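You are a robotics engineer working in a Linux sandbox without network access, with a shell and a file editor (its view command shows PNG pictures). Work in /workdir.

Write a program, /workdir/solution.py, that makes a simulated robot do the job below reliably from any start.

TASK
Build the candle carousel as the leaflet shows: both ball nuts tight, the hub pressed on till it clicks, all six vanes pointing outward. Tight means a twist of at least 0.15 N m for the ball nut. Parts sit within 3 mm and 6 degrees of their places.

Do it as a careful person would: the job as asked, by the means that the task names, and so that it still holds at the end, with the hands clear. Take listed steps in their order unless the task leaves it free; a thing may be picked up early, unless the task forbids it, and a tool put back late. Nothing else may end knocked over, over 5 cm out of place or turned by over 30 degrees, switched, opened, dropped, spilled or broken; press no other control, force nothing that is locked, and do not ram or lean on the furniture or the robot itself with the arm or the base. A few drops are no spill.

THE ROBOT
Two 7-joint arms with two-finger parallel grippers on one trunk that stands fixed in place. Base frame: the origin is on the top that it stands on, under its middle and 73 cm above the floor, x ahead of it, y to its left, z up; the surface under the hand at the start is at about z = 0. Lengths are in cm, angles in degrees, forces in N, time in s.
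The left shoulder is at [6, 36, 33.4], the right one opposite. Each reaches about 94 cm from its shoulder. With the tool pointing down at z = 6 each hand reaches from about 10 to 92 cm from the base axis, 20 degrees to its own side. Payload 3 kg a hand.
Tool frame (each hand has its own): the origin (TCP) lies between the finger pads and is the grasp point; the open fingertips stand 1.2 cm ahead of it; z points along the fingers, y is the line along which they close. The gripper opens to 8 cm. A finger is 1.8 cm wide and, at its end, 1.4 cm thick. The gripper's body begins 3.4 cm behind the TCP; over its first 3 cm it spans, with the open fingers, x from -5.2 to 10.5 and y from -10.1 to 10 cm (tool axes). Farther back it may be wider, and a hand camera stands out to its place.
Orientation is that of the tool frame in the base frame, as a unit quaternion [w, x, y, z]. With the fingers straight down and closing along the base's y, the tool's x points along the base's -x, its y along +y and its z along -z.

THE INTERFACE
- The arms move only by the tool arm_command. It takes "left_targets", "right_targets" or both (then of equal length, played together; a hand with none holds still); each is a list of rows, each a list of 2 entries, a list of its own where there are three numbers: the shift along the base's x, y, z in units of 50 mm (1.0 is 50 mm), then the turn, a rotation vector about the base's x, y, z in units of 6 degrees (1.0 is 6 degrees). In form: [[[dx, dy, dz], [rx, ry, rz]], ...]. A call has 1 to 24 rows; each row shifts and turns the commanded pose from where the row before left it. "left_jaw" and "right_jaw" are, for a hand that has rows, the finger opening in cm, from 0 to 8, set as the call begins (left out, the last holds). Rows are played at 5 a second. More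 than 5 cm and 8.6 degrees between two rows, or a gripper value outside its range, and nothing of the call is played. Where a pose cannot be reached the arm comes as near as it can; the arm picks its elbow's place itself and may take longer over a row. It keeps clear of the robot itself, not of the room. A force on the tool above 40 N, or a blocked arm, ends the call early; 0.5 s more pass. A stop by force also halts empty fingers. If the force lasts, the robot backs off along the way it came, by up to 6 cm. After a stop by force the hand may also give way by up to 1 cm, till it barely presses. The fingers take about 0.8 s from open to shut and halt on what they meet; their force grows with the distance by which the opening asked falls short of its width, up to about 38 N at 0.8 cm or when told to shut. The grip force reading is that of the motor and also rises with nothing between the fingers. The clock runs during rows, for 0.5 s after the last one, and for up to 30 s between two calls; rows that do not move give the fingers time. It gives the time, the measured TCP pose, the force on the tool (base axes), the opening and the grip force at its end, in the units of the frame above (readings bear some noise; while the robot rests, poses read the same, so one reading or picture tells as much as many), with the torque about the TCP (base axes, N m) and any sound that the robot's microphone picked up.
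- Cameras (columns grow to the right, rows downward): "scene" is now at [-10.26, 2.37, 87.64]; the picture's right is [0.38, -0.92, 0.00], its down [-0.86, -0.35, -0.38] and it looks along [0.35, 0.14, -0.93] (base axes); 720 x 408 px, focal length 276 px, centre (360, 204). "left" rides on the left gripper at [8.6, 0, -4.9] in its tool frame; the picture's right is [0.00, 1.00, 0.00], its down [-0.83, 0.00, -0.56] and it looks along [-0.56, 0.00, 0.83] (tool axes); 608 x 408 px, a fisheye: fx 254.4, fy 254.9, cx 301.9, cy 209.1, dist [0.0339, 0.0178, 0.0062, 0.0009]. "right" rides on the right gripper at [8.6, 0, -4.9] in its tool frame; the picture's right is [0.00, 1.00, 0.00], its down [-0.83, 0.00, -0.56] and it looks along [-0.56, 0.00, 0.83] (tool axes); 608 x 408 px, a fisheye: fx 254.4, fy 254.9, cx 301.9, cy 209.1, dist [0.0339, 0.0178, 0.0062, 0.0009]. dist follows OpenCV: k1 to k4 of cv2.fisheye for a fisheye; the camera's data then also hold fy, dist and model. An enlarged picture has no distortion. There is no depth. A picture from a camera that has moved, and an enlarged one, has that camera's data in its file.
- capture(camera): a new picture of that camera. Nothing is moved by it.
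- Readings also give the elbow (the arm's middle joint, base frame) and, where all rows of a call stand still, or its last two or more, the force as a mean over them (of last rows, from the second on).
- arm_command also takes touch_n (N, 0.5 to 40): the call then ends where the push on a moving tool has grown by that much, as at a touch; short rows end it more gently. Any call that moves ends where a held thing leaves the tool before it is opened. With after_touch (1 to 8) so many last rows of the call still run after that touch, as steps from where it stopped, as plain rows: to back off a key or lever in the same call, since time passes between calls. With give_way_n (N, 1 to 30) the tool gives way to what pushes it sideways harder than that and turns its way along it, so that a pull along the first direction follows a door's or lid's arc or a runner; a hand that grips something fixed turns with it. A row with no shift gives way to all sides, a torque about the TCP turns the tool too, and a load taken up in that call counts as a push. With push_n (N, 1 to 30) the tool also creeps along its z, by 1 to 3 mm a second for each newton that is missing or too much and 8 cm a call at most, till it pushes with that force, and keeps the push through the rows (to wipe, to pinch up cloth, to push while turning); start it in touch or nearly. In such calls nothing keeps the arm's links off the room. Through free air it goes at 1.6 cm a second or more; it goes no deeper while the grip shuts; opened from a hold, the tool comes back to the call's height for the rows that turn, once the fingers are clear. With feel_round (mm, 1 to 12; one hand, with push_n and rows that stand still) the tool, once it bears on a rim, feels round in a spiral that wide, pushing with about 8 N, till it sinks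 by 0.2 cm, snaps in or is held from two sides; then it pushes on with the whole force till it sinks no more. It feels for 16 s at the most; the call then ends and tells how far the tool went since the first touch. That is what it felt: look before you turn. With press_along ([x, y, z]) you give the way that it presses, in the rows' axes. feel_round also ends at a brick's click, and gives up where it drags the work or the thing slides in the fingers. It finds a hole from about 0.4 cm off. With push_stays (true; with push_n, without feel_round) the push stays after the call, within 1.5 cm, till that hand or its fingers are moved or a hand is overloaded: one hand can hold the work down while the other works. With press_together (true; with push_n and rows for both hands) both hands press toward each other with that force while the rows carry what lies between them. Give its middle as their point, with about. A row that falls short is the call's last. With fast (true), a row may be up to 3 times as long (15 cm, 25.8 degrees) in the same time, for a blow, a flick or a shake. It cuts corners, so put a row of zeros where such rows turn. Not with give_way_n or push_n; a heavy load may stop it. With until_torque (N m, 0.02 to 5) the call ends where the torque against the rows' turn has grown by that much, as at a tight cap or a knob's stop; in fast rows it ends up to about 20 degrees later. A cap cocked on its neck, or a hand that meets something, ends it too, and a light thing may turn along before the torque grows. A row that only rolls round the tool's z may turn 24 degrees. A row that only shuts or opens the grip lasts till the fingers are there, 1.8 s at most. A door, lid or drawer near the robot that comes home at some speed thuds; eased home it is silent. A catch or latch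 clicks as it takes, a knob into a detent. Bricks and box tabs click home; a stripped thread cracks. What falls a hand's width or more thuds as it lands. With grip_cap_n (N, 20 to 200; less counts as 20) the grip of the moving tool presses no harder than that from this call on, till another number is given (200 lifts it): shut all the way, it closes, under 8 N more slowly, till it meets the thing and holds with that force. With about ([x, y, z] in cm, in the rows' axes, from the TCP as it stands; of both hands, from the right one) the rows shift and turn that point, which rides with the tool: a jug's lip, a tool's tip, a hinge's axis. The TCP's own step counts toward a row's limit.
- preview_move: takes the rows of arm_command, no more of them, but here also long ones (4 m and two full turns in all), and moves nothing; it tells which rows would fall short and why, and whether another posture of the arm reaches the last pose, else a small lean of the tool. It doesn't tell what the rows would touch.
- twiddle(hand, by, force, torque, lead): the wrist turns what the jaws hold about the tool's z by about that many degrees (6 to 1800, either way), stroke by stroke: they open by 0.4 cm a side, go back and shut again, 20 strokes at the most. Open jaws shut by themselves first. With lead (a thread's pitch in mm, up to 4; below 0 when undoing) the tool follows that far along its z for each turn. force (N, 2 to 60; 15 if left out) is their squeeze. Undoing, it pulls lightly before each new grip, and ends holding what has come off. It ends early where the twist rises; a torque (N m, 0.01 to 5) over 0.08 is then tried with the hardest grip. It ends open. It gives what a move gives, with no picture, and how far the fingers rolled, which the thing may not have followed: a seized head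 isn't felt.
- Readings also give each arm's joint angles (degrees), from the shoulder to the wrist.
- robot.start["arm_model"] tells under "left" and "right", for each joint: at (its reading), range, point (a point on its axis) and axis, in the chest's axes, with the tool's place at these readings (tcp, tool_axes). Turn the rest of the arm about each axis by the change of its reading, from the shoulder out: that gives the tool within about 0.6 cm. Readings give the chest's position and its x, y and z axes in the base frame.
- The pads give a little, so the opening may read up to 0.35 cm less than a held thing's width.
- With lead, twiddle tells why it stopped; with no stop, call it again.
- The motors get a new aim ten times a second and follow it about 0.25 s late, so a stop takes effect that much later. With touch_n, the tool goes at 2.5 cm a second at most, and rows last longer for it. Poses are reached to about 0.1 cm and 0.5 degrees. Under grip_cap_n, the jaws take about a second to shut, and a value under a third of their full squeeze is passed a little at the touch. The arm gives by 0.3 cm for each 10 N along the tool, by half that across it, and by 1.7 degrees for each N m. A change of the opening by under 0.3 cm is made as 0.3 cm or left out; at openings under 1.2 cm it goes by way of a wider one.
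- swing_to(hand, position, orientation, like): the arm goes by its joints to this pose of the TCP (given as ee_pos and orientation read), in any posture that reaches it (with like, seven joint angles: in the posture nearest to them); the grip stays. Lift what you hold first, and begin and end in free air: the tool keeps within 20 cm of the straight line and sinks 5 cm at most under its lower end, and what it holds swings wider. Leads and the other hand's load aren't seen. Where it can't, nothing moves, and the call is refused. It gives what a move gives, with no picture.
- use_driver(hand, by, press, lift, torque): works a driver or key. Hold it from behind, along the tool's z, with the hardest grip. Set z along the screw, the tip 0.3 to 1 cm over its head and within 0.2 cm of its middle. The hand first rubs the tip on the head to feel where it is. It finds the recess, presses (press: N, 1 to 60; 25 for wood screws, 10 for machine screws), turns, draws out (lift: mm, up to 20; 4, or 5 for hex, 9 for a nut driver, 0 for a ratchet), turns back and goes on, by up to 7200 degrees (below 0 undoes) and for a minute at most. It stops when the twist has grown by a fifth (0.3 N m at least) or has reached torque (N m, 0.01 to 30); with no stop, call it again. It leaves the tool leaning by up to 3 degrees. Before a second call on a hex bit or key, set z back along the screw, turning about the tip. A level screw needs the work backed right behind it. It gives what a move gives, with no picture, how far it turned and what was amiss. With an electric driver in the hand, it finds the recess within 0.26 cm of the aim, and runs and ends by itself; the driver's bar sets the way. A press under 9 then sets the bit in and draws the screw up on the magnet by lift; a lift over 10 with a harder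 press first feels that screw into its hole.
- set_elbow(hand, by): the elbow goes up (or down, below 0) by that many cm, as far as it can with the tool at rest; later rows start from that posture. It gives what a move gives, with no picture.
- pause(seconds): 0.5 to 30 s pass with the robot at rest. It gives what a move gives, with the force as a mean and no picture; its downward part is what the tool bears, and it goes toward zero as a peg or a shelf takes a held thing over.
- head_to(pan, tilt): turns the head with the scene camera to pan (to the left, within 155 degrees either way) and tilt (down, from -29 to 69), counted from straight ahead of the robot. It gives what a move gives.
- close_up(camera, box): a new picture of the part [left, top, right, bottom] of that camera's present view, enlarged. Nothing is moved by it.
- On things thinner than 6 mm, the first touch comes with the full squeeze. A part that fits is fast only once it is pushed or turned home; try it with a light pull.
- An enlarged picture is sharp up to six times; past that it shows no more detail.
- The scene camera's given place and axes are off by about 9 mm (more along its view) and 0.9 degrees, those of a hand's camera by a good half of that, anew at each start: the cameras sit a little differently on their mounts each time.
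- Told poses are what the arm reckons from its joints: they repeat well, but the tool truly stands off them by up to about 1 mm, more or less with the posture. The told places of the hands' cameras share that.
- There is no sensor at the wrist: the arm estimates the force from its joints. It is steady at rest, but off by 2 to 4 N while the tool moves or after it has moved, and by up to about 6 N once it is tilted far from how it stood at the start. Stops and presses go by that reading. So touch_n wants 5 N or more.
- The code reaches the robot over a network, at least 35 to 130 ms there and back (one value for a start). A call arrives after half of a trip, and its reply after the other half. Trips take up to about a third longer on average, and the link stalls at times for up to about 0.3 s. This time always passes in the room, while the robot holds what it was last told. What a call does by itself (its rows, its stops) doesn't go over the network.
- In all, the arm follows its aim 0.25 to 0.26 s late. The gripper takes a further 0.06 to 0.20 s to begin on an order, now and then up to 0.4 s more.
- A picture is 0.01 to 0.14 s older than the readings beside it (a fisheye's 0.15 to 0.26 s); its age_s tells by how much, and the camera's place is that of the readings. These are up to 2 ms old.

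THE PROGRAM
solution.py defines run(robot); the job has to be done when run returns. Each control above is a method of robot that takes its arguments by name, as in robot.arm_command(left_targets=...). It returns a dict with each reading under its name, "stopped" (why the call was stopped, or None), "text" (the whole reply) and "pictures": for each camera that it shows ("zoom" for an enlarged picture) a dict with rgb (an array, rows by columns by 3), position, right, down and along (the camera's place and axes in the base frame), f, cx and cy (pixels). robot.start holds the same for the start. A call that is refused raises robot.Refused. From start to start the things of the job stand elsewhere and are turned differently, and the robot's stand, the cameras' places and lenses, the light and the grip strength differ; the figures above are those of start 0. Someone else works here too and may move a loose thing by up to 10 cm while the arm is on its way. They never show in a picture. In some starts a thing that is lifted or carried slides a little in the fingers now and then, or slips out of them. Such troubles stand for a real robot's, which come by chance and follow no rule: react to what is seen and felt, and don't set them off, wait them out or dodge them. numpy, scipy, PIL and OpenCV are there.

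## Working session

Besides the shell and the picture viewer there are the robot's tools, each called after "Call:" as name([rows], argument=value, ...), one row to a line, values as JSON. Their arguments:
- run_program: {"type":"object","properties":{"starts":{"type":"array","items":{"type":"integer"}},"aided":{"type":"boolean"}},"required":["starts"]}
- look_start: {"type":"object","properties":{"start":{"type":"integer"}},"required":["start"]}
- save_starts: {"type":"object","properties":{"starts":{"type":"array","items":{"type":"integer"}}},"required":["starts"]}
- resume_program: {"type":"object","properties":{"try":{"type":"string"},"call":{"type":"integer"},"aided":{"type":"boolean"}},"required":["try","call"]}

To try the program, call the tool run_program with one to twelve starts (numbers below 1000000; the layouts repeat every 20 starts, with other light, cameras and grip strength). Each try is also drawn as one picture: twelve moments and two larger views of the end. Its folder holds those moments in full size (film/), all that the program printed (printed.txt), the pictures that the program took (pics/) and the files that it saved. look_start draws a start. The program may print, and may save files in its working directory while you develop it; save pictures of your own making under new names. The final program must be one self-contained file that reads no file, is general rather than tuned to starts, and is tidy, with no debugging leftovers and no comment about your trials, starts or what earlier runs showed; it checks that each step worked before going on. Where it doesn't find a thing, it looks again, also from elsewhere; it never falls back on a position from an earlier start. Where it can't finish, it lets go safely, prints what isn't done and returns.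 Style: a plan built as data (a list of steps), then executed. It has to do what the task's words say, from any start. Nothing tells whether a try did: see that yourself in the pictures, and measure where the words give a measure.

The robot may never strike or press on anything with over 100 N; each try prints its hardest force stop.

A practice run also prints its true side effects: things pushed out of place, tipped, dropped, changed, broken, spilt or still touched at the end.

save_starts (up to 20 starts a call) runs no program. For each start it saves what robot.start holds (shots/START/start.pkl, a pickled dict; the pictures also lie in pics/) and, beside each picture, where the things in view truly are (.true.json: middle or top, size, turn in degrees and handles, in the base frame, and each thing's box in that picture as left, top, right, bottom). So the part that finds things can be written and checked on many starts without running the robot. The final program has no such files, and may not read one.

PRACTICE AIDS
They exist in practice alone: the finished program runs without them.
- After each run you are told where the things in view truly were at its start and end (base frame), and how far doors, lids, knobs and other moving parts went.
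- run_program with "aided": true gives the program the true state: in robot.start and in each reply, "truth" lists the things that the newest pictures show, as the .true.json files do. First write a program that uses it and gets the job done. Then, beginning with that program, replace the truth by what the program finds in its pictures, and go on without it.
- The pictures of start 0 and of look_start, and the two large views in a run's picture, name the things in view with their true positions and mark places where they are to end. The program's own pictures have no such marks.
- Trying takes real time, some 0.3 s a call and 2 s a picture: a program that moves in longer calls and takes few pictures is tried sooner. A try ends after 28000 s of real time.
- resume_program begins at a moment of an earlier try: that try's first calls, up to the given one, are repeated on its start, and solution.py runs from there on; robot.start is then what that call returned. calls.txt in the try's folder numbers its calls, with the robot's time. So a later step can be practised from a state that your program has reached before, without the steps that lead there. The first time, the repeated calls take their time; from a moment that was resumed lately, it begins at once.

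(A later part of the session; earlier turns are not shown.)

```bash
cd /workdir; cat src/40_arm.py
```

```text
# ---------------------------------------------------------------------------- room to move

CORNERS = np.array(list(itertools.product((-1, 1), repeat=3)))
FINGER_ALLOWANCE, LIMB_ALLOWANCE = 0.6, 1.2


class Space:
    """What one arm has to keep clear of: points on things, a floor, bounds, and the rest of the robot."""

    def __init__(self, points, floor, bounds, limbs, base):
        self.points = np.asarray(points, np.float32).reshape(-1, 3)
        self.floor, self.bounds, self.limbs, self.base = floor, bounds, limbs, base

    def box_gaps(self, tools, boxes, points, level=None):
        """For each tool pose, the least distance from boxes riding on the tool to the points or the floor.
        Where a level is given for each pose, what lies under it does not count."""
        gaps = np.full(len(tools), 3.0)
        for middle, half in boxes:
            frames = tools @ middle
            if level is None:
                gaps = np.minimum(gaps, frames[:, 2, 3] - abs(frames[:, 2, :3]) @ half - self.floor)
            reach = abs(frames[:, :3, :3]) @ half + 3
            low, high = (frames[:, :3, 3] - reach).min(0), (frames[:, :3, 3] + reach).max(0)
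            near = points[((points > low) & (points < high)).all(1)]
            if len(near):
                local = (near - frames[:, None, :3, 3].astype(np.float32)) @ frames[:, :3, :3].astype(np.float32)
                out = abs(local) - half.astype(np.float32)
                distance = np.sqrt((np.maximum(out, 0) ** 2).sum(-1)) + np.minimum(out.max(-1), 0)
                if level is not None:
                    distance[near[:, 2] < level[:, None]] = 3
                gaps = np.minimum(gaps, distance.min(1))
        return gaps

    def hand_gaps(self, tools, opening, load=(), at_work=False):
        """The hand's room at each tool pose. Fingers are meant to come closer than its body, and at work
        their tips go down to just over whatever they work on."""
        fingers, body = hand_shape(opening)
        tips = place(fingers[0].frame, fingers[0].corners)
        gaps = []
        for some in np.array_split(tools, -(-len(tools) // 24)):
            level = some[:, 2, 3] + (some[:, 2, :3] @ tips.T).min(1) - 0.05 if at_work else None
            gaps.append(np.minimum.reduce([
                self.box_gaps(some, boxes_of(fingers), self.points, level) + FINGER_ALLOWANCE,
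                self.box_gaps(some, boxes_of(body) + list(load), self.points),
                self.box_gaps(some, boxes_of(body[:3]), self.base) + FINGER_ALLOWANCE]))
        corners = np.vstack([place(middle, CORNERS * half) for middle, half in boxes_of(body)])
        corners = corners @ tools[:, :3, :3].transpose(0, 2, 1) + tools[:, None, :3, 3]
        return np.minimum(np.concatenate(gaps), self.ball_gaps(corners, 0, False))

    def ball_gaps(self, centres, radii, with_things=True):
        gaps = np.minimum(centres - self.bounds[0], self.bounds[1] - centres)[..., :2].min(-1)
        gaps = np.minimum(gaps, (norm(centres[..., None, :] - self.limbs[0]) - self.limbs[1]).min(-1))
        if with_things:
            gaps = np.minimum(gaps, centres[..., 2] - self.floor)
            if len(self.points):
                gaps = np.minimum(gaps, cKDTree(self.points).query(centres, distance_upper_bound=12)[0])
        return (gaps - radii).min(-1)


def limb_balls(chain, joints):
    """Balls that enclose an arm from the shoulder to the wrist, in each posture: (centres, radii)."""
    tools, points, axes = chain.forward(joints)
    elbow, wrist = points[:, 3], points[:, 4]
    knuckle = tools[:, :3, 3] - 20.7 * tools[:, :3, 2]
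    balls = [(points[:, 0] + (points[:, 2] - points[:, 0]) * share, 8) for share in (0.3, 0.55, 0.8)]
    balls += [(elbow + axes[:, 3] * side, 7.5) for side in (-5, 5)]
    balls += [(elbow + (wrist - elbow) * share, 8.5) for share in (0.25, 0.45, 0.65, 0.8)]
    balls += [(wrist + axes[:, 5] * side, 5.8) for side in (-8, 0, 8)]
    balls += [(knuckle + tools[:, :3, 2] * side, 5) for side in (-4, 2)]
    return np.stack([centre for centre, _ in balls], 1), np.array([radius for _, radius in balls], float)


def swings(start, goal):
    """The postures at which a long move by the joints is broken into short ones."""
    count = max(1, int(np.ceil((abs(goal - start) / (70, 50, 70, 50, 70, 60, 120)).max())))
    return [start + (goal - start) * (k + 1) / count for k in range(count)]


def column(xy, radius, height):
    return place(pose((*xy, 0)), Turned([(radius, 0), (radius, height)]).surface(1.2))


# ---------------------------------------------------------------------------- the arms

class Arm:
    def __init__(self, cell, side):
        start = cell.robot.start
        self.cell, self.robot, self.side = cell, cell.robot, side
        self.chain = Chain(start["arm_model"][side], pose(start["chest position"], np.array(start["chest axes"]).T))
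        self.outward = np.sign(self.chain.shoulder[1])
        self.lens = start["pictures"][side]
        self.mount = inverse(self.tool) @ pose(self.lens["position"], camera_axes(self.lens))
        self.mounting = np.eye(4)
        self.held, self.grip = None, None

    # readings

    @property
    def tool(self):
        w, x, y, z = self.cell.reading[self.side + "_orientation"]
        return pose(self.cell.reading[self.side + "_ee_pos"], Rotation.from_quat([x, y, z, w]).as_matrix())

    @property
    def joints(self):
        return np.array(self.cell.reading[self.side + "_joint angles"], float)

    @property
    def gap(self):
        return self.cell.reading[self.side + "_finger_gap"]

    @property
    def force(self):
        return np.array(self.cell.reading[self.side + "_wrist_force"], float)

    # pictures

    def view_of(self, picture):
        """The camera's place is reckoned from the tool's, so that the two agree in every posture."""
        axes = camera_axes(picture)
        told = pose(self.tool[:3, 3] - axes @ inverse(self.mount)[:3, 3], axes)
        fingers, body = hand_shape(self.gap)
        return View(picture, told, self.mounting, boxes_of(fingers + body[:1], self.tool))

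    def look(self, points=None):
        """A picture, enlarged to the given points where they lie close enough together."""
        if points is not None:
            wide = View(self.lens, self.tool @ self.mount, self.mounting)
            pixels = wide.project(points)
            middle = (pixels.min(0) + pixels.max(0)) / 2
            half = np.maximum(np.ptp(pixels, axis=0) / 2 + 8, (100, 80))
            low, high = np.maximum(middle - half, (75, 0)), np.minimum(middle + half, wide.size - (75, 0))
            if (high - low).min() > 40 and (high - low).max() < 380:
                box = [int(v) for v in (*low, *high)]
                return self.view_of(self.robot.close_up(camera=self.side, box=box)["pictures"]["zoom"])
        return self.view_of(self.robot.capture(camera=self.side)["pictures"][self.side])

    def aimed(self, point, yaw, tilt, distance):
        """The tool's pose from which the camera looks straight at the point."""
        camera = pose(axes=tool_axes(yaw, tilt)) @ self.mount
        return pose(point - camera[:3, 2] * distance - camera[:3, 3], tool_axes(yaw, tilt))

    # straight moves

    def rows_to(self, goal, step=3.0, swivel=6.0):
        shift = goal[:3, 3] - self.tool[:3, 3]
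        swing = turn_vector(goal[:3, :3] @ self.tool[:3, :3].T)
        count = max(1, int(np.ceil(max(norm(shift) / step, norm(swing) / swivel))))
        return [[(shift / count / 5).tolist(), (swing / count / 6).tolist()]] * count

    def play(self, rows, jaw=None, **options):
        """Plays rows; tells why the arm was stopped, if it was."""
        if jaw is not None:
            options[self.side + "_jaw"] = float(np.clip(jaw, 0, 8))
        for first in range(0, len(rows), 24):
            reply = self.cell.call("arm_command", **{self.side + "_targets": rows[first:first + 24]}, **options)
            if reply["stopped"]:
                return reply["stopped"]
        return None

    def move(self, goal, step=3.0, rest=0, **options):
        return self.play(self.rows_to(goal, step) + [STILL] * rest, **options)

    def move_exactly(self, goal, within=0.05):
        """Moves a short way through free air and works off what the joints' friction leaves over."""
        for share in (1.0, 0.7, 0.6):
            miss = goal[:3, 3] - self.tool[:3, 3]
            if norm(miss * (1, 1, 0.5)) < within and norm(turn_vector(goal[:3, :3] @ self.tool[:3, :3].T)) < 0.3:
                return
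            if self.move(between(self.tool, goal, share), 1.0, rest=2):
                raise Failed("the hand met something")
        if norm(goal[:3, 3] - self.tool[:3, 3]) > 0.3:
            raise Failed("the arm fell short")

    def can_reach(self, *goals):
        rows, now = [], self.tool
        for goal in goals:
            rows.append([((goal[:3, 3] - now[:3, 3]) / 5).tolist(), (turn_vector(goal[:3, :3] @ now[:3, :3].T) / 6).tolist()])
            now = goal
        return "fall short" not in self.robot.preview_move(**{self.side + "_targets": rows})["text"]

    def rise_to(self, height):
        """Goes straight up, as far toward that height as the arm's posture lets it."""
        for share in (1.0, 0.6, 0.3):
            goal = shifted(self.tool, Z * (height - self.tool[2, 3]) * share)
            if goal[2, 3] > self.tool[2, 3] + 1 and self.can_reach(goal):
                self.move(goal, 2.0)
                return

    def set_jaw(self, opening):
        self.play([STILL] * 2, jaw=opening)

    def roll(self, angle, step=24.0, **options):
        """Turns the hand about its own axis; clockwise, as seen from behind, is positive."""
        count = max(1, int(np.ceil(abs(angle) / step)))
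        return self.play([[[0.0, 0.0, 0.0], (self.tool[:3, 2] * angle / count / 6).tolist()]] * count + [STILL], **options)

    def roll_range(self):
        """How far the hand can roll from here: (anticlockwise, clockwise)."""
        ends = np.array([self.chain.low[6] + 20, self.chain.high[6] - 20]) - self.joints[6]
        return np.sort(ends * np.sign(self.chain.axes[6] @ self.chain.tool[:3, 2]))

    # moves by the joints

    def load(self):
        return boxes_of(self.held.kind.shape.solids, self.grip) if self.held else []

    def gaps(self, space, joints, opening=None, load=None):
        tools = self.chain.forward(joints)[0]
        hand = space.hand_gaps(tools, self.gap if opening is None else opening, self.load() if load is None else load)
        return np.minimum(hand, space.ball_gaps(*limb_balls(self.chain, joints)) + LIMB_ALLOWANCE)

    def postures(self, tools):
        """For each pose, first guesses with the wrist turned several ways, solved: (index, joints)."""
        way = tools[:, :3, 3] - 15 * tools[:, :3, 2] - self.chain.shoulder
        swing = np.degrees(np.arctan2(way[:, 1], way[:, 0])) * self.chain.axes[0, 2]
        yaw = np.degrees(np.arctan2(-tools[:, 0, 1], tools[:, 1, 1])) * self.chain.axes[0, 2]
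        seeds, index = [], []
        for k in range(len(tools)):
            near = norm(way[k, :2]) < 36
            for wrist in (0, -70, 70, -125, 125) if near else (0, -30, 30):
                bend = (5, 160, 0) if near and tools[k, 2, 3] < 18 else (0, 130, 45)
                seeds.append([swing[k], bend[0], 0, bend[1], wrist, bend[2], wrap(swing[k] - yaw[k] + wrist + 45) - 45])
                index.append(k)
        joints, reached = self.chain.solve(tools[index], np.array(seeds))
        return np.array(index)[reached], joints[reached]

    def route(self, space, start, goal, *hand):
        """Postures that lead from one posture to another along clear straight lines between the joints."""
        ends = np.array([start, goal])
        end_tools, end_gaps = self.chain.forward(ends)[0], self.gaps(space, ends, *hand)

        def is_clear(a, b):
            stops = swings(a, b)
            return all(swing_is_clear(*pair) for pair in zip([a] + stops, stops))

        def swing_is_clear(a, b):
            sweep = abs(b - a) @ (0.9, 0.9, 0.6, 0.8, 0.45, 0.45, 0.2)
            path = a + np.linspace(0, 1, int(sweep / 3) + 3)[:, None] * (b - a)
            tools = self.chain.forward(path)[0]
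            tips = tools[:, :3, 3]
            chord = tips[0] + np.linspace(0, 1, len(tips))[:, None] * (tips[-1] - tips[0])
            if norm(tips - chord).max() > 14 or tips[:, 2].min() < tips[[0, -1], 2].min() - 3.5:
                return False
            from_ends = norm(tips[:, None] - end_tools[:, :3, 3]) + 0.1 * angle_between(tools[:, None, :3, 0], end_tools[:, :3, 0])
            wanted = np.minimum(TRAVEL_ROOM, (np.minimum(end_gaps, TRAVEL_ROOM) - 0.4 + 0.15 * from_ends).min(1))
            return all((self.gaps(space, path[k::3], *hand) >= wanted[k::3]).all() for k in (1, 0, 2))

        if is_clear(start, goal):
            return [goal]
        random = np.random.default_rng(0)
        nodes, verdicts = list(ends), {(0, 1): False}
        for attempt in range(6):
            tools, seeds = [], []
            for k in range(40 if attempt else 10):
                share = (0, 1, random.uniform())[k % (3 if attempt else 2)]
                tool = between(end_tools[0], end_tools[1], share)
                away = unit((tool[:3, 3] - self.chain.shoulder) * (X + Y))
                rise = random.uniform(2, max(10, 42 - tool[2, 3])) if attempt else 6.5 * (k // 2 + 1)
                sideways = (away * random.uniform(0, 1) + random.normal(0, 0.4, 3) * (X + Y)) * 5 * attempt
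                tools.append(shifted(tool, Z * rise + sideways))
                seeds.append(start + share * (goal - start) + random.normal(0, 6 * attempt, 7))
            joints = self.chain.solve(np.array(tools), np.array(seeds), 12)[0]
            joints = np.clip(joints, self.chain.low + 6, self.chain.high - 6)
            nodes += list(joints[self.gaps(space, joints, *hand) > np.clip(end_gaps.min(), 1, TRAVEL_ROOM)])
            costs = abs(np.array(nodes)[:, None] - np.array(nodes)).max(-1) + 25
            for _ in range(80):
                setbacks = np.zeros(len(nodes))
                for (a, b), clear in verdicts.items():
                    costs[a, b] = costs[b, a] = costs[a, b] if clear else 0
                    setbacks[[a, b]] += 0 if clear else 8
                setbacks[:2] = 0
                previous = dijkstra(costs + (costs > 0) * setbacks, indices=0, return_predecessors=True)[1]
                if previous[1] < 0:
                    break
                way = [1]
                while way[0] != 0:
                    way.insert(0, previous[way[0]])
                for a, b in zip(way, way[1:]):
                    if (a, b) not in verdicts:
                        verdicts[a, b] = is_clear(nodes[a], nodes[b])
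                    if not verdicts[a, b]:
                        break
                else:
                    return [nodes[k] for k in way[1:]]
        raise Failed("there is no clear way for the arm")

    def swing(self, joints, tool=None, splits=3):
        """One move by the joints; where the robot refuses it, in two halves."""
        tool = self.chain.forward(joints)[0][0] if tool is None else tool
        x, y, z, w = Rotation.from_matrix(tool[:3, :3]).as_quat().tolist()
        try:
            stopped = self.cell.call("swing_to", hand=self.side, position=tool[:3, 3].tolist(),
                                     orientation=[w, x, y, z], like=joints.tolist())["stopped"]
        except self.robot.Refused as refusal:
            if not splits:
                raise Failed(f"the {self.side} arm refuses to swing there") from refusal
            self.swing((self.joints + joints) / 2, None, splits - 1)
            return self.swing(joints, tool, splits - 1)
        if stopped:
            raise Failed(f"the {self.side} arm was {stopped}")

    def travel(self, goal, tool):
        """Goes to a posture by the joints, in short swings, and comes to rest there."""
        stops = [self.joints]
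        for via in self.route(self.cell.space(self), self.joints, goal):
            stops += swings(stops[-1], via)
        for joints in stops[1:-1]:
            self.swing(joints)
        self.swing(goal, tool)
        self.cell.call("pause", seconds=0.5)

    def go(self, *tools):
        """Travels to the first of these poses that the arm reaches with room to spare."""
        space = self.cell.space(self)
        for tool in tools:
            joints = self.postures(tool[None])[1]
            if len(joints):
                merit = np.minimum(self.chain.room(joints), 1) - abs(joints - self.joints).max(1) / 300
                merit -= abs(joints[:, 4]) / 200 + 10 * (self.gaps(space, joints) < TRAVEL_ROOM)
                if merit.max() > -5:
                    return self.travel(joints[merit.argmax()], tool)
        raise Failed("the arm finds no free place there")

    def park(self):
        place_ = self.chain.shoulder * (X + Y) + (33, 3 * self.outward, 54)
        if norm(self.tool[:3, 3] - place_) > 3:
            self.go(pose(place_, tool_axes(0)))


STILL = [[0.0, 0.0, 0.0], [0.0, 0.0, 0.0]]
TRAVEL_ROOM = 2.2
```

```bash
cd /workdir; cat src/50_cell.py src/60_work.py
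```

```text
# ---------------------------------------------------------------------------- the work place

UNSEEN_HEIGHT = 28.0
KIT = (FOOT, TURNTABLE, TREE, HUB, BEAM, VANE, PILLAR, TEALIGHT, NUT)


class Cell:
    """The robot with what it knows of the table."""

    def __init__(self, robot):
        self.robot, self.reading = robot, robot.start
        self.things, self.stands, self.floor = [], np.zeros((0, 3)), UNSEEN_HEIGHT
        self.bounds = np.array([(-35.0, -62.0, 0.0), (80.0, 62.0, 0.0)])
        self.left, self.right = self.arms = Arm(self, "left"), Arm(self, "right")

    def call(self, name, **arguments):
        self.reading = getattr(self.robot, name)(**arguments)
        return self.reading

    def other(self, arm):
        return self.left if arm is self.right else self.right

    def all(self, kind):
        return [thing for thing in self.things if thing.kind is kind]

    def loose(self, kind):
        return [thing for thing in self.all(kind) if thing.carrier is None]

    def with_riders(self, thing):
        return [thing] + [part for rider in self.things if rider.carrier is thing for part in self.with_riders(rider)]

    def relocate(self, thing, frame):
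        """Notes a thing's new pose; what it carries goes along."""
        for rider in self.things:
            if rider.carrier is thing:
                self.relocate(rider, frame @ inverse(thing.frame) @ rider.frame)
        thing.frame = frame

    def space(self, arm, without=(), parked=False, extra=()):
        """What an arm has to keep clear of; the other arm may be taken as parked out of its way."""
        other = self.other(arm)
        points = [t.cloud() for t in self.things if t not in without and t is not arm.held]
        points += [self.stands, column((0, 0), 6.5, 14), column(other.chain.shoulder[:2], 10, 40), *extra]
        centres = spaced((-4, 0, 10), (-10, 0, 95), 6)
        radii = np.full(len(centres), 6.0)
        if not parked:
            points.append(place(other.tool, HAND_CLOUD))
            limbs = limb_balls(other.chain, other.joints)
            centres, radii = np.vstack([centres, limbs[0][0]]), np.r_[radii, limbs[1] + 1.5]
        return Space(np.vstack(points), self.floor, self.bounds, (centres, radii),
                     column(arm.chain.shoulder[:2], 9.0, 40).astype(np.float32))

    # measuring

    def near(self, *group):
        """The things that may hide some of a group. What the hands hold is noted in each view."""
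        return [other for other in self.things if other not in (*group, self.left.held, self.right.held)
                and other.kind is not LEAFLET and norm(other.position[:2] - group[0].position[:2]) < 22]

    def locate(self, thing, views, search):
        """Measures a thing that is about where it was last seen."""
        stance = thing.kind.stances[0]
        freedom = resting(thing.frame, search, 3 * search * (thing.kind.repeat > 0), max(stance.lift, 0.15), stance.lean)
        if thing.carrier and thing.kind in (TURNTABLE, HUB):
            freedom = Freedom(thing.frame, np.array([0.15, 0.15, 0.1, 0.5, 0.5, 2]), np.array([0.2, 0.2, 0, 0, 0, 0]))
        starts = [thing.rolled_to(roll) for roll in stance.rolls if thing.carrier is None and search > 0.5]
        self.accept(thing, plainest(fit(views, thing.kind.shape, start, freedom, self.near(thing))
                                    for start in starts or [thing.frame]))

    def accept(self, thing, sighting):
        if sighting.match < 0.3:
            raise Failed(f"the {thing.kind.name} is not where it was")
        self.relocate(thing, sighting.frame)

    def locate_built(self, thing, view):
        """Measures the foot, then what rides on it. The turntable spins with all that it carries,
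        and until the beam is on it rocks on its pin."""
        self.locate(self.all(FOOT)[0], [view], 1.0)
        if thing.kind is not FOOT:
            rotor = self.with_riders(self.all(TURNTABLE)[0])
            rock = 4 * bool(self.loose(BEAM))
            freedom = Freedom(rotor[0].frame, np.array([0.15, 0.15, 0.1, 0.3 + rock, 0.3 + rock, 25]),
                              np.array([0.3 * (not rock), 0.3 * (not rock), 0, rock, rock, 25]))
            self.accept(rotor[0], fit([view], Assembly(rotor), rotor[0].frame, freedom, self.near(*rotor)))
            self.locate(thing, [view], 0.3)

    # looking about

    def survey_of(self, views):
        screens = [(pose(arm.chain.shoulder * (X + Y) + Z * 20), np.array([9.0, 9, 20])) for arm in self.arms]
        screens += [(pose(Z * 10), np.array([5.0, 5, 10]))]
        screens += [(thing.frame @ LEAFLET_FACE[0], LEAFLET_FACE[1]) for thing in self.all(LEAFLET)]
        return Survey(views, screens)

    def overview(self, arm, x, y, yaw=0.0):
        """A wide picture from high over a place."""
        self.other(arm).park()
        arm.go(*[arm.aimed(np.array([x + ahead, y, 0]), yaw, tilt, distance)
                 for ahead in (0, 6, 12) for distance in (44, 50) for tilt in (-25, -10)])
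        return arm.look()

    def calibrate(self, arm, foot):
        """Looks at the foot from several sides to learn how the hand's camera sits. Gives the wide views."""
        close, wide = [], []
        rim = np.vstack([around(11.5, 3) * 11.5, around(9, 3) * 9 + Z * 15])
        for yaw, tilt in ((-90, 5), (-80, -28), (0, -15), (70, -25), (35, 5), (-40, 0)):
            if len(close) < 4:
                try:
                    arm.go(*[arm.aimed(foot.position + Z * 2, yaw * arm.outward, tilt, d) for d in range(36, 54, 4)])
                except Failed:
                    continue
                close.append(arm.look(place(foot.frame, rim)))
                if yaw:
                    wide.append(arm.look())
        arm.mounting, foot.frame = mounting_error(close, foot.frame)
        return wide

    def take_stock(self):
        """Finds the foot, checks both hand cameras on it, then finds the leaflet and all the parts."""
        for arm in self.arms:
            arm.move(shifted(arm.tool, Z * max(0.0, 36 - arm.tool[2, 3])))
        views = []
        for arm, sides in ((self.right, (-20, 0, 20)), (self.left, (36,))):
            own = []
            for y in sides:
                own.append(self.overview(arm, 36, y))
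                self.things = self.things or self.survey_of(own[-1:]).find(FOOT, 1, [])
                if self.things:
                    break
            else:
                raise Failed("the foot was not found")
            own += self.calibrate(arm, self.things[0])
            for view in own:
                view.camera = view.told @ arm.mounting
            views += own
        self.things += self.survey_of(views).find(LEAFLET, 1, self.things)
        survey = self.survey_of(views)
        for kind in KIT[1:]:
            self.things += survey.find(kind, kind.count, self.things)
        self.stands = survey.stands([t for t in self.things if t.kind.colour == "brown"])
        self.floor = 0.0
        if self.missing():
            self.recount(self.right, self.things[0].position)
        self.stands = np.vstack([self.stands] + [column(t.position[:2], 4.5, 2.0) for t in self.all(TURNTABLE)])

    def missing(self):
        return [kind for kind in KIT if len(self.all(kind)) < kind.count]

    def recount(self, arm, near):
        """Looks over the table again, about a place and then farther off, till every part is accounted for."""
        arm.rise_to(22)
        x, y = max(near[0], 20), near[1]
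        spots = [(x, y, 0), (x, y, -60 * arm.outward), (24, -22, 40), (44, -22, 0), (34, 8, 0), (34, 38, -40)]
        views = []
        for k, (x, y, yaw) in enumerate(spots):
            arm = arm if k < 2 else self.left if y > 0 else self.right
            try:
                views.append(self.overview(arm, x, y, yaw))
            except Failed:
                continue
            if len(views) > 1:
                survey = self.survey_of(views)
                for thing in [t for t in self.things if t.kind in KIT and t not in (self.left.held, self.right.held)]:
                    self.confirm(thing, survey, near)
                for kind in self.missing():
                    self.things += survey.find(kind, kind.count - len(self.all(kind)), self.things)
                if not self.missing():
                    return

    def confirm(self, thing, survey, near):
        """Forgets a loose thing that no longer shows where it was."""
        views = survey.best_views(thing.cloud().mean(0))
        if views and thing.carrier is None and thing.kind is not FOOT and norm(thing.position - near) < 25:
            others = [other for other in self.things if other is not thing]
            sighting = fit(views, thing.kind.shape, thing.frame, resting(thing.frame, 0.4), others)
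            if sighting.match < 0.4:
                self.things.remove(thing)


# ---------------------------------------------------------------------------- choosing how to do a step

@dataclass(eq=False)
class Grasp:
    """Ways to hold a part: the pads close on the upright line through a point of its own frame,
    and the fingertips reach down to that point."""
    point: tuple
    width: float
    tilt: float = 0.0
    yaws: tuple = tuple(range(0, 360, 15))
    cost: float = 0.0
    play: float = 1.4

    @property
    def opening(self):
        return self.width + self.play

    def tool(self, yaw):
        axes = tool_axes(yaw, self.tilt)
        height = abs(axes[2]) @ (0.9, 0, 1.2)
        return pose(self.point + Z * height - 0.3 * axes[:, 2] * (X + Y), axes)


@dataclass(eq=False)
class Step:
    """Puts one part in one of its free seats, which are poses in the carrier's frame. The part goes down
    by `entry` from where it first meets its seat; `finish` names what takes it home from there.
    With `braces`, the other hand holds the carousel meanwhile, by one of these grasps on the beam."""
    text: str
    kind: Kind
    carrier: Kind
    seats: list
    entry: float
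    grasps: list
    finish: str = "rest"
    over_spindle: bool = False
    braces: list = ()

    @property
    def approach(self):
        return SPINDLE_LEVEL - self.seats[0][2, 3] if self.over_spindle else self.entry


@dataclass(eq=False)
class Station:
    """A pose of the hand at work, with the pose above it that it comes from and the posture there."""
    tool: np.ndarray
    above: np.ndarray
    joints: np.ndarray
    cost: float


@dataclass(eq=False)
class Way:
    arm: "Arm"
    thing: Thing
    grasp: Grasp
    hold: np.ndarray
    seat: np.ndarray
    pick: Station
    put: Station
    cost: float

    @property
    def rise(self):
        return clearing(self.thing.kind, self.grasp)


LEAST_ROOM = 0.6


def clearing(kind, grasp):
    """How far the hand has to rise to be well clear of the part."""
    return max(3.5, kind.top - grasp.point[2] + 1.5)


def stations(arm, space, tools, rise, opening):
    """For each pose the best way to come straight down to it from that much higher, or None."""
    keys = [tuple(np.round(tool[:3], 2).ravel() + 0.0) for tool in tools]
    tools = np.array(list(dict(zip(keys, tools)).values()))
    gaps = np.full(len(tools), 3.0)
    for lift in np.linspace(0, rise, int(rise / 2) + 2):
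        clear = np.flatnonzero(gaps > LEAST_ROOM)
        if len(clear):
            gaps[clear] = np.minimum(gaps[clear], space.hand_gaps(raised(tools[clear], lift), opening, at_work=True))
    best, clear = {}, np.flatnonzero(gaps > LEAST_ROOM)
    index, low = arm.postures(tools[clear]) if len(clear) else ([], [])
    if len(index):
        index = clear[index]
        above = raised(tools[index], rise)
        high, reached = arm.chain.solve(above, low, 20)
        limbs = np.minimum(*[space.ball_gaps(*limb_balls(arm.chain, joints)) for joints in (low, high)])
        room = np.minimum(arm.chain.room(low), arm.chain.room(high))
        costs = (np.maximum(2 - gaps[index], 0) ** 2 + 3 * np.maximum(1 - room, 0) ** 2 + abs(low[:, 4]) / 120
                 + 0.3 * np.maximum(3 - limbs, 0))
        for k in np.argsort(-costs):
            if reached[k] and limbs[k] > 1 and room[k] > 0.2 and abs(high[k] - low[k]).max() < 25 + 3 * rise:
                best[index[k]] = Station(tools[index[k]], above[k], high[k], costs[k])
    order = {key: k for k, key in enumerate(dict.fromkeys(keys))}
    return [best.get(order[key]) for key in keys]


def seat_turns(kind):
    """The turns about its own axis that leave a part looking the same."""
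    return [upright((0, 0, 0), yaw) for yaw in np.arange(0, 360, kind.repeat or 15)]


class Planner:
    def __init__(self, cell):
        self.cell, self.arm, self.shunned = cell, cell.left, []

    def free_seats(self, step):
        carrier = self.cell.all(step.carrier)[0]
        taken = [thing for thing in self.cell.all(step.kind) if thing.carrier]
        return [seat for seat in step.seats
                if all(norm(thing.position - (carrier.frame @ seat)[:3, 3]) > 0.9 for thing in taken)]

    def ways(self, step, arm, grasp):
        picks, holds = [], [grasp.tool(yaw) for yaw in grasp.yaws]
        for thing in self.cell.loose(step.kind):
            found = stations(arm, self.cell.space(arm, [thing], parked=True), [thing.footing() @ hold for hold in holds],
                             clearing(step.kind, grasp), grasp.opening)
            picks += [(thing, hold, pick) for hold, pick in zip(holds, found) if pick]
        return self.ways_from(step, arm, grasp, picks)

    def ways_from(self, step, arm, grasp, picks):
        """The ways to a free seat from each of some picks, given as (the part, the hold on it, the station)."""
        carrier = self.cell.all(step.carrier)[0]
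        seats = [seat @ spin for seat in self.free_seats(step) for spin in seat_turns(step.kind)
                 if not step.braces or (carrier.frame[:3, :3] @ seat[:3, 3])[1] * arm.outward > 0]
        pairs = [(*pick, seat) for pick in picks for seat in seats]
        if not pairs:
            return []
        puts = stations(arm, self.cell.space(arm, parked=True), [carrier.frame @ seat @ hold for _, hold, _, seat in pairs],
                        step.approach + 2, grasp.width + RELEASE_PLAY)
        return [Way(arm, thing, grasp, hold, seat, pick, put,
                    self.first_cost(arm, grasp) + pick.cost + put.cost + abs(pick.joints - put.joints).max() / 300)
                for (thing, hold, pick, seat), put in zip(pairs, puts) if put]

    def first_cost(self, arm, grasp):
        return grasp.cost + 0.4 * (arm is not self.arm)

    def merit(self, way):
        """A way's cost, with a surcharge for each like it that has failed."""
        alike = [arm is way.arm and abs(joints - station.joints).max() < 20
                 for arm, joints in self.shunned for station in (way.pick, way.put)]
        return way.cost + 2 * sum(alike)

    def passable(self, way):
        arm, load = way.arm, boxes_of(way.thing.kind.shape.solids, inverse(way.hold))
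        legs = [(self.cell.space(arm, parked=True), arm.joints, way.pick.joints, way.grasp.opening, []),
                (self.cell.space(arm, [way.thing], parked=True), way.pick.joints, way.put.joints, way.grasp.width, load)]
        for leg in legs:
            try:
                arm.route(*leg)
            except Failed:
                self.shunned.append((arm, leg[2]))
                return False
        return True

    def brace(self, step, way):
        """Where the other hand can hold the beam, clear of the room that the working hand turns in."""
        helper, beam = self.cell.other(way.arm), self.cell.all(BEAM)[0]
        swept = place(pose(way.arm.tool[:3, 3] + Z * 2.8), column((0, 0), 11, 14))
        found = stations(helper, self.cell.space(helper, [beam], extra=[swept]),
                         [beam.frame @ grasp.tool(grasp.yaws[0]) for grasp in step.braces], BRACE_RISE, BRACE_OPENING)
        if not any(found):
            raise Failed("the other hand can't get hold of the beam")
        return min(((station.cost + grasp.cost, station) for station, grasp in zip(found, step.braces) if station),
                   key=lambda pair: pair[0])[1]

    def spare_place(self, way):
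        """A free spot on the table at which the hand can lay its part down: (the part's pose, the station)."""
        arm, cloud, hold = way.arm, way.thing.kind.shape.cloud, inverse(way.arm.grip)
        space = self.cell.space(arm)
        taken = cKDTree(space.points[:, :2])
        spots = [upright((x, y, 0), yaw) for x in range(16, 48, 3) for y in range(-30, 46, 3) for yaw in range(0, 360, 30)]
        spots = [spot for spot in spots if taken.query(place(spot, cloud[::5])[:, :2])[0].min() > 3.5]
        spots.sort(key=lambda spot: norm((spot @ hold - arm.tool)[:3] * (8, 8, 8, 1)).sum())
        found = stations(arm, space, [spot @ hold for spot in spots[:150]], way.rise, way.grasp.opening)
        if not any(found):
            raise Failed(f"there is no room to lay the {way.thing.kind.name} down")
        return min(((spot, station) for spot, station in zip(spots, found) if station), key=lambda pair: pair[1].cost)

    def choose(self, step):
        """The roomiest way to take a loose part to a free seat."""
        untried = sorted(itertools.product(self.cell.arms, step.grasps), key=lambda pair: self.first_cost(*pair))
        ways = []
        for _ in range(8):
            while untried and (not ways or min(map(self.merit, ways)) > self.first_cost(*untried[0]) + 0.5):
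                ways += self.ways(step, *untried.pop(0))
            if ways:
                way = min(ways, key=self.merit)
                if self.passable(way):
                    self.arm = way.arm
                    return way
        raise Failed(f"no hand can take a {step.kind.name} to its place")

    def choose_anew(self, step, way):
        """A way on from here for a part as it now sits in the fingers, or None."""
        arm = way.arm
        ways = self.ways_from(step, arm, way.grasp, [(way.thing, inverse(arm.grip), Station(arm.tool, arm.tool, arm.joints, 0))])
        return next(filter(self.passable, sorted(ways, key=self.merit)[:5]), None)


RELEASE_PLAY, BRACE_OPENING, BRACE_RISE = 0.8, 4.4, 4.5
```

```bash
cd /workdir; cat src/65_build.py src/70_plan.py
```

```text
# ---------------------------------------------------------------------------- doing a step

PITCH, FREE_TURNS, TIGHT, BEAM_WIDTH = 0.1, 4.0, 0.22, 2.74
TURNING_GRASP = Grasp((0, 0, 1.0), 2.4)


class Job:
    """One part on its way from the table to its seat."""

    def __init__(self, planner, step, way):
        self.planner, self.cell, self.step, self.way = planner, planner.cell, step, way
        self.arm, self.thing, self.carrier = way.arm, way.thing, self.cell.all(step.carrier)[0]
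        self.name, self.threaded = step.kind.name, False

    def seat(self, height=0.0):
        """The part's pose at that height over its seat."""
        frame = self.carrier.frame @ self.way.seat
        return shifted(frame, frame[:3, 2] * height)

    def mouth(self, height=0.0):
        return self.seat(self.step.entry + height)

    def on_spindle(self, height=0.0):
        return pose(place(self.cell.all(TURNTABLE)[0].frame, Z * (SPINDLE_TOP + height)), self.seat()[:3, :3])

    def tool_for(self, frame):
        return frame @ inverse(self.arm.grip)

    def held_frame(self):
        return self.arm.tool @ self.arm.grip

    # seeing

    def check_grip(self, view):
        """Measures how the held part sits in the fingers; it may have slid down or swung between the pads."""
        arm, kind, across = self.arm, self.step.kind, unit(self.arm.tool[:3, 1] * (X + Y))
        pivot = pose(place(arm.tool, Z * 0.4), np.column_stack([np.cross(across, Z), across, Z]))
        spin = kind.repeat > 0
        firm = Freedom(pivot, np.array([0.1, 0.1, 0.02, 0.3, 0.3, spin]), np.array([0.1, 0.1, 0, 0, 0, 0]))
        slid = Freedom(pivot, np.array([0.3, 0.1, 0.5, 0.5, 10, spin]), np.array([0.4, 0, 1.0, 0, 24, 0]))
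        sighting = plainest(fit([view], kind.shape, self.held_frame(), freedom) for freedom in (firm, slid))
        if sighting.match < 0.3:
            raise Failed(f"the {self.name} does not sit in the fingers as it should")
        self.thing.frame, arm.grip = sighting.frame, inverse(arm.tool) @ sighting.frame
        view.load = [Thing(kind, sighting.frame)]
        if angle_between(arm.grip[:3, 2], self.way.hold[2, :3]) > 7 and not self.threaded:
            raise Slid(f"the {self.name} has slid in the fingers")

    def look_at_held(self, *more):
        view = self.arm.look(np.vstack([place(self.held_frame(), self.step.kind.shape.cloud), *more]))
        self.check_grip(view)
        return view

    def peek(self, point):
        """Moves aside, no farther than needed, so that the camera sees a point past the held part."""
        arm = self.arm
        tools = [shifted(arm.tool, heading(yaw) * far) for far in (0, 1.5, 2.5, 3.5) for yaw in np.arange(0, 360, 45.0)]
        gaps = self.cell.space(arm).hand_gaps(np.array(tools), arm.gap, arm.load())
        ring, fingers = point + around(0.7, 1) * 0.7 + Z * 0.05, Shape(hand_shape(arm.gap)[0], grain=9, spacing=9)
        shown = []
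        for tool, gap in zip(tools, gaps):
            rays = ring + np.linspace(0.01, 1, 60)[:, None, None] * (place(tool, arm.mount[:3, 3]) - ring)
            screens = [(self.step.kind.shape, tool @ arm.grip), (fingers, tool)]
            screens += [(other.kind.shape, other.frame) for other in self.cell.near(self.thing) if other.carrier]
            hidden = np.any([shape.holds(place(inverse(frame), rays)) for shape, frame in screens], (0, 1))
            shown.append(1 - hidden.mean() - 0.08 * norm(tool[:3, 3] - arm.tool[:3, 3]) - (gap < min(gaps[0], 1.2) - 0.1))
        best = tools[int(np.argmax(shown))]
        if best is not tools[0] and arm.can_reach(best):
            arm.move(best, 1.0, rest=2)
        return arm.look()

    # handling

    def pick(self):
        arm, thing, way = self.arm, self.thing, self.way
        self.cell.other(arm).park()
        arm.set_jaw(way.grasp.opening)
        arm.travel(way.pick.joints, way.pick.above)
        first = arm.look()
        self.cell.locate(thing, [first], 1.0)
        goal = thing.footing() @ way.hold
        if not arm.can_reach(raised(goal, way.rise), goal):
            raise Failed(f"the arm does not get down to the {self.name}")
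        arm.move(raised(goal, way.rise))
        if arm.move(raised(goal, 0.2), 0.5, rest=2, touch_n=8):
            raise Failed(f"the hand met something on its way to the {self.name}")
        self.cell.locate(thing, [arm.look(thing.cloud()), first], 0.3)
        arm.move_exactly(thing.footing() @ way.hold, 0.09)
        arm.set_jaw(0)
        if abs(arm.gap - way.grasp.width + 0.1) > 0.35:
            raise Failed(f"the fingers missed the {self.name}")
        arm.held, arm.grip = thing, inverse(arm.tool) @ thing.frame
        arm.grip = shifted(arm.grip, -Y * place(arm.grip, way.grasp.point + 0.25 * Z)[1])
        if arm.move(raised(arm.tool, way.rise), 1.0, rest=1):
            raise Failed(f"the {self.name} did not come up")
        self.look_at_held()

    def lay_down(self, spot, station):
        arm = self.arm
        arm.travel(station.joints, station.above)
        arm.move(raised(station.tool, -0.1), 0.3, touch_n=7)
        self.let_go(self.way.grasp.opening)
        self.thing.frame = spot
        self.cell.locate(self.thing, [arm.look()], 1.0)

    def let_go(self, opening):
        self.arm.set_jaw(opening)
        self.arm.held = None
        self.arm.move(raised(self.arm.tool, self.way.rise), 1.5, rest=2)

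    def line_up(self, target, mouth):
        """Brings the held part to just over a mouth, measuring both it and the thing that has the mouth.
        A part that is already threaded on the spindle can't be moved aside for the first look."""
        first = self.arm.look() if self.threaded else self.peek(mouth()[:3, 3])
        self.check_grip(first)
        if not self.threaded:
            self.cell.locate_built(target, first)
        self.arm.move(self.tool_for(mouth(1.5)), 1.0)
        self.arm.move(self.tool_for(mouth(0.5)), 0.5, rest=2)
        second = self.look_at_held(mouth()[:3, 3] + CORNERS * (3, 3, 0))
        if not self.threaded:
            self.cell.locate(target, [second, first], 0.3)
        self.arm.move_exactly(self.tool_for(mouth(0.25)))

    def lower(self, frame, step, force):
        """Lowers the held part toward a pose till it bears; tells how far it is still above it."""
        self.arm.move(self.tool_for(frame), step, touch_n=force)
        self.thing.frame = self.held_frame()
        return self.thing.position[2] - frame[2, 3]

    def enter(self, target, mouth):
        """Starts the held part into a mouth: by sight, and where that fails by feel."""
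        for attempt in range(4):
            self.line_up(target, mouth)
            if self.lower(mouth(-0.55), 0.1, 7) < 0.25:
                return
            if attempt:
                self.arm.play([STILL] * 3, push_n=8, feel_round=3, press_along=[0, 0, -1])
                miss = self.held_frame()[:3, 3] - mouth()[:3, 3]
                if miss[2] < -0.3:
                    return self.cell.relocate(target, shifted(target.frame, miss * (X + Y)))
            self.arm.move(raised(self.arm.tool, 2.0), 1.0, rest=1)
        raise Failed(f"the {self.name} did not go in")

    def put(self):
        arm, way = self.arm, self.way
        arm.travel(way.put.joints, way.put.above)
        if self.step.over_spindle:
            self.enter(self.cell.all(TURNTABLE)[0], self.on_spindle)
            self.threaded = True
            self.lower(self.mouth(1.5), 0.3, 10)
        getattr(self, self.step.finish)()
        self.let_go(way.grasp.width + RELEASE_PLAY)
        self.thing.carrier = self.carrier
        self.cell.locate(self.thing, [arm.look(self.thing.cloud())], 0.3)

    def rest(self):
        self.enter(self.carrier, self.mouth)
        for force in (10, 14, 18):
            if self.thing.position[2] > self.seat(1.5)[2, 3]:
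                self.lower(self.seat(0.6), 0.25, force)
            short = self.lower(self.seat(-0.12), 0.1, force)
            if short < 0.35:
                return
        raise Failed(f"the {self.name} stopped {short:.1f} cm short of its seat")

    def brace(self):
        """The other hand forks the beam's far end, so that the carousel can't turn along with a nut."""
        helper, foot = self.cell.other(self.arm), self.cell.all(FOOT)[0]
        station = self.planner.brace(self.step, self.way)
        hold = inverse(foot.frame) @ station.tool
        helper.set_jaw(BRACE_OPENING)
        helper.travel(station.joints, station.above)
        self.cell.locate(foot, [helper.look()], 1.0)
        helper.move(raised(foot.frame @ hold, BRACE_RISE))
        if helper.move(raised(foot.frame @ hold, 0.2), 0.5, rest=2, touch_n=8):
            raise Failed("the other hand met something on its way to the beam")
        self.cell.locate(foot, [helper.look()], 0.3)
        helper.move_exactly(foot.frame @ hold, 0.09)
        helper.set_jaw(BEAM_WIDTH + 0.6)
        return helper

    def regrip(self, wind_back_to=None):
        arm = self.arm
        if arm.gap < self.way.grasp.width + 0.35:
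            arm.set_jaw(self.way.grasp.width + RELEASE_PLAY)
        if wind_back_to is not None:
            if arm.roll(arm.roll_range()[0]) or arm.move(pose(wind_back_to, arm.tool[:3, :3]), rest=1):
                raise Failed("the hand met something")
        arm.set_jaw(0)
        if abs(arm.gap - self.way.grasp.width) > 0.35:
            raise Failed(f"the fingers lost the {self.name}")

    def screw(self):
        """Runs the nut down stroke by stroke, the carousel free to centre itself under the hand. Then, with the
        carousel held fast, turns on till the twist keeps rising at once from each fresh grip."""
        arm, hold = self.arm, TURNING_GRASP.tool(0)
        self.enter(self.carrier, self.mouth)
        self.lower(self.seat(), 0.1, 5)
        arm.set_jaw(self.way.grasp.opening)
        arm.move_exactly(upright(np.r_[self.seat()[:2, 3], self.thing.position[2]], yaw_of(arm.tool @ inverse(hold))) @ hold)
        helper = self.brace()
        self.regrip()
        start, turns, stalls = arm.tool[:3, 3], 0.0, 0
        lowest = max(self.seat()[2, 3], NUT_LEVEL) + hold[2, 3]
        while stalls < 3:
            if turns > 9:
                raise Failed(f"the {self.name} does not get tight")
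            if turns > FREE_TURNS and helper.gap > BEAM_WIDTH + 0.3:
                helper.set_jaw(0)
                if abs(helper.gap - BEAM_WIDTH) > 0.35:
                    raise Failed("the other hand missed the beam")
            yaw, stroke = yaw_of(arm.tool), arm.roll_range()[1]
            if turns > FREE_TURNS:
                stopped = arm.roll(stroke, 6 if stalls else 12, until_torque=TIGHT)
            else:
                stopped = arm.move(raised(arm.tool, -PITCH)) or arm.roll(stroke)
            gained = (yaw - yaw_of(arm.tool) + 20) % 360 - 20
            turns += gained / 360
            stalls = stalls + 1 if stopped and gained < 40 else max(stalls - 1, 0)
            self.regrip(np.r_[start[:2], max(start[2] - turns * PITCH + 0.05, lowest)] if arm.roll_range()[1] < 70 else None)
        arm.roll(55, 5)
        arm.set_jaw(self.way.grasp.width + RELEASE_PLAY)
        helper.set_jaw(BRACE_OPENING)
        helper.move(raised(helper.tool, BRACE_RISE), 1.5, rest=2)
        self.cell.locate(self.carrier, [helper.look()], 1.0)
        self.thing.frame = self.seat()

    def press(self):
        self.line_up(self.carrier, self.mouth)
        save_state(self.cell, 'hub')
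        for force in (6, 12, 18, 24, 30):
            self.lower(self.seat(-0.5), 0.1, force)
            st(self.arm)
            self.look_at_held()


def carry_out(cell, planner, step):
    way = None
    for attempt in range(6):
        way = way or planner.choose(step)
        job = Job(planner, step, way)
        try:
            if not way.arm.held:
                job.pick()
            return job.put()
        except Slid as slide:
            print(slide)
            way.arm.rise_to(way.arm.tool[2, 3] + 2)
            way = planner.choose_anew(step, way) if step.finish == "rest" else None
            if not way:
                job.lay_down(*planner.spare_place(job.way))
        except Failed as failure:
            print(f"{failure}; looking again")
            if way.arm.held:
                raise
            way.arm.set_jaw(way.grasp.opening)
            planner.shunned.append((way.arm, way.pick.joints))
            cell.things.remove(way.thing)
            cell.recount(way.arm, way.thing.position)
            way = None
    raise Failed(f"no {step.kind.name} could be picked up")


# ---------------------------------------------------------------------------- the plan

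def seats(places, yaw=0.0):
    return [upright(at, yaw) for at in places]


CUP_DEPTH, PIN_DEPTH = 0.8, 1.45
SPINDLE_LEVEL = FOOT_TOP - PIN_DEPTH + SPINDLE_TOP
BEAM_LEVEL = FOOT_TOP + PILLAR.top
NUT_LEVEL = BEAM_LEVEL + BEAM.top
HUB_BORE = 1.2
RODS = (-ROD_OFFSET, ROD_OFFSET)

SET_TEALIGHT = Step(
    "set a tealight in its recess", TEALIGHT, FOOT, seats((x, y, FOOT_TOP - CUP_DEPTH) for x, y in CUPS), CUP_DEPTH,
    [Grasp((0, 0, 1.05), 3.8, tilt, cost=abs(tilt) / 20) for tilt in (0, -15, 15, -30, -45)])
SET_TURNTABLE = Step(
    "stand the turntable's pin in the foot", TURNTABLE, FOOT, seats([(0, 0, FOOT_TOP - PIN_DEPTH)], 90), PIN_DEPTH,
    [Grasp((0, 0, 15.1), 0.6, play=2.4)])
SET_TREE = Step(
    "stand a tree in the turntable", TREE, TURNTABLE,
    seats((x, 0, DISC_TOP - TREE_PEG) for x in (-TREE_OFFSET, TREE_OFFSET)), TREE_PEG,
    [Grasp((0, 0, 1.25), 2.5, tilt, cost=cost) for tilt, cost in ((-45, 0), (-35, 0.2), (-55, 0.2))])
SET_PILLAR = Step(
    "slide a pillar over a rod", PILLAR, FOOT, seats((x, 0, FOOT_TOP) for x in RODS), ROD_TOP - FOOT_TOP,
    [Grasp((0, 0, 9.2), 2.58, tilt, cost=abs(tilt) / 15) for tilt in (0, -15, 15, -30)])
SET_BEAM = Step(
    "lay the beam over the spindle and the rods", BEAM, FOOT, seats([(0, 0, BEAM_LEVEL)]), ROD_TOP - BEAM_LEVEL,
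    [Grasp((side * x, 0, 0.25), 2.8, tilt, (yaw + 90 - 90 * side,), cost + abs(tilt) / 15)
     for x, yaw, cost in ((4.2, 0, 0), (3.4, 0, 0.2), (5.0, 0, 0.2), (6.6, 180, 0.5), (8.0, 180, 0.8))
     for side in (1, -1) for tilt in (0, -20)],
    over_spindle=True)
SCREW_NUT = Step(
    "screw a ball nut tight", NUT, FOOT, seats((x, 0, NUT_LEVEL) for x in RODS), ROD_TOP - NUT_LEVEL,
    [Grasp((0, 0, 0.45), 2.4)], "screw",
    braces=[Grasp((side * 8.2, 0, -0.3), 2.8, tilt, (90 + 90 * side,), abs(tilt - 35) / 30)
            for side in (1, -1) for tilt in (25, 35, 45, 55)])
PRESS_HUB = Step(
    "press the hub on the spindle", HUB, TURNTABLE, seats([(0, 0, SPINDLE_TOP - HUB_BORE)]), HUB_BORE,
    [Grasp((0, 0, 0.3), 5.7, tilt, cost=abs(tilt) / 10) for tilt in (0, -15, 15)], "press")
SET_VANE = Step(
    "plug a vane into the hub", VANE, HUB,
    [upright(heading(yaw) * SLOT_OFFSET + Z * (HUB_TOP - VANE_TAB), yaw) for yaw in np.arange(0, 360, 60.0)], VANE_TAB,
    [Grasp((1.6, 0, VANE_TAB + 0.25), 0.8, tilt, (0, 180), abs(tilt) / 20, 1.2) for tilt in (0, -15, 15, -30, -45)])

PLAN = ([SET_TEALIGHT] * 4 + [SET_TURNTABLE] + [SET_TREE] * 2 + [SET_PILLAR] * 2 + [SET_BEAM] + [SCREW_NUT] * 2
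        + [PRESS_HUB] + [SET_VANE] * 6)
```

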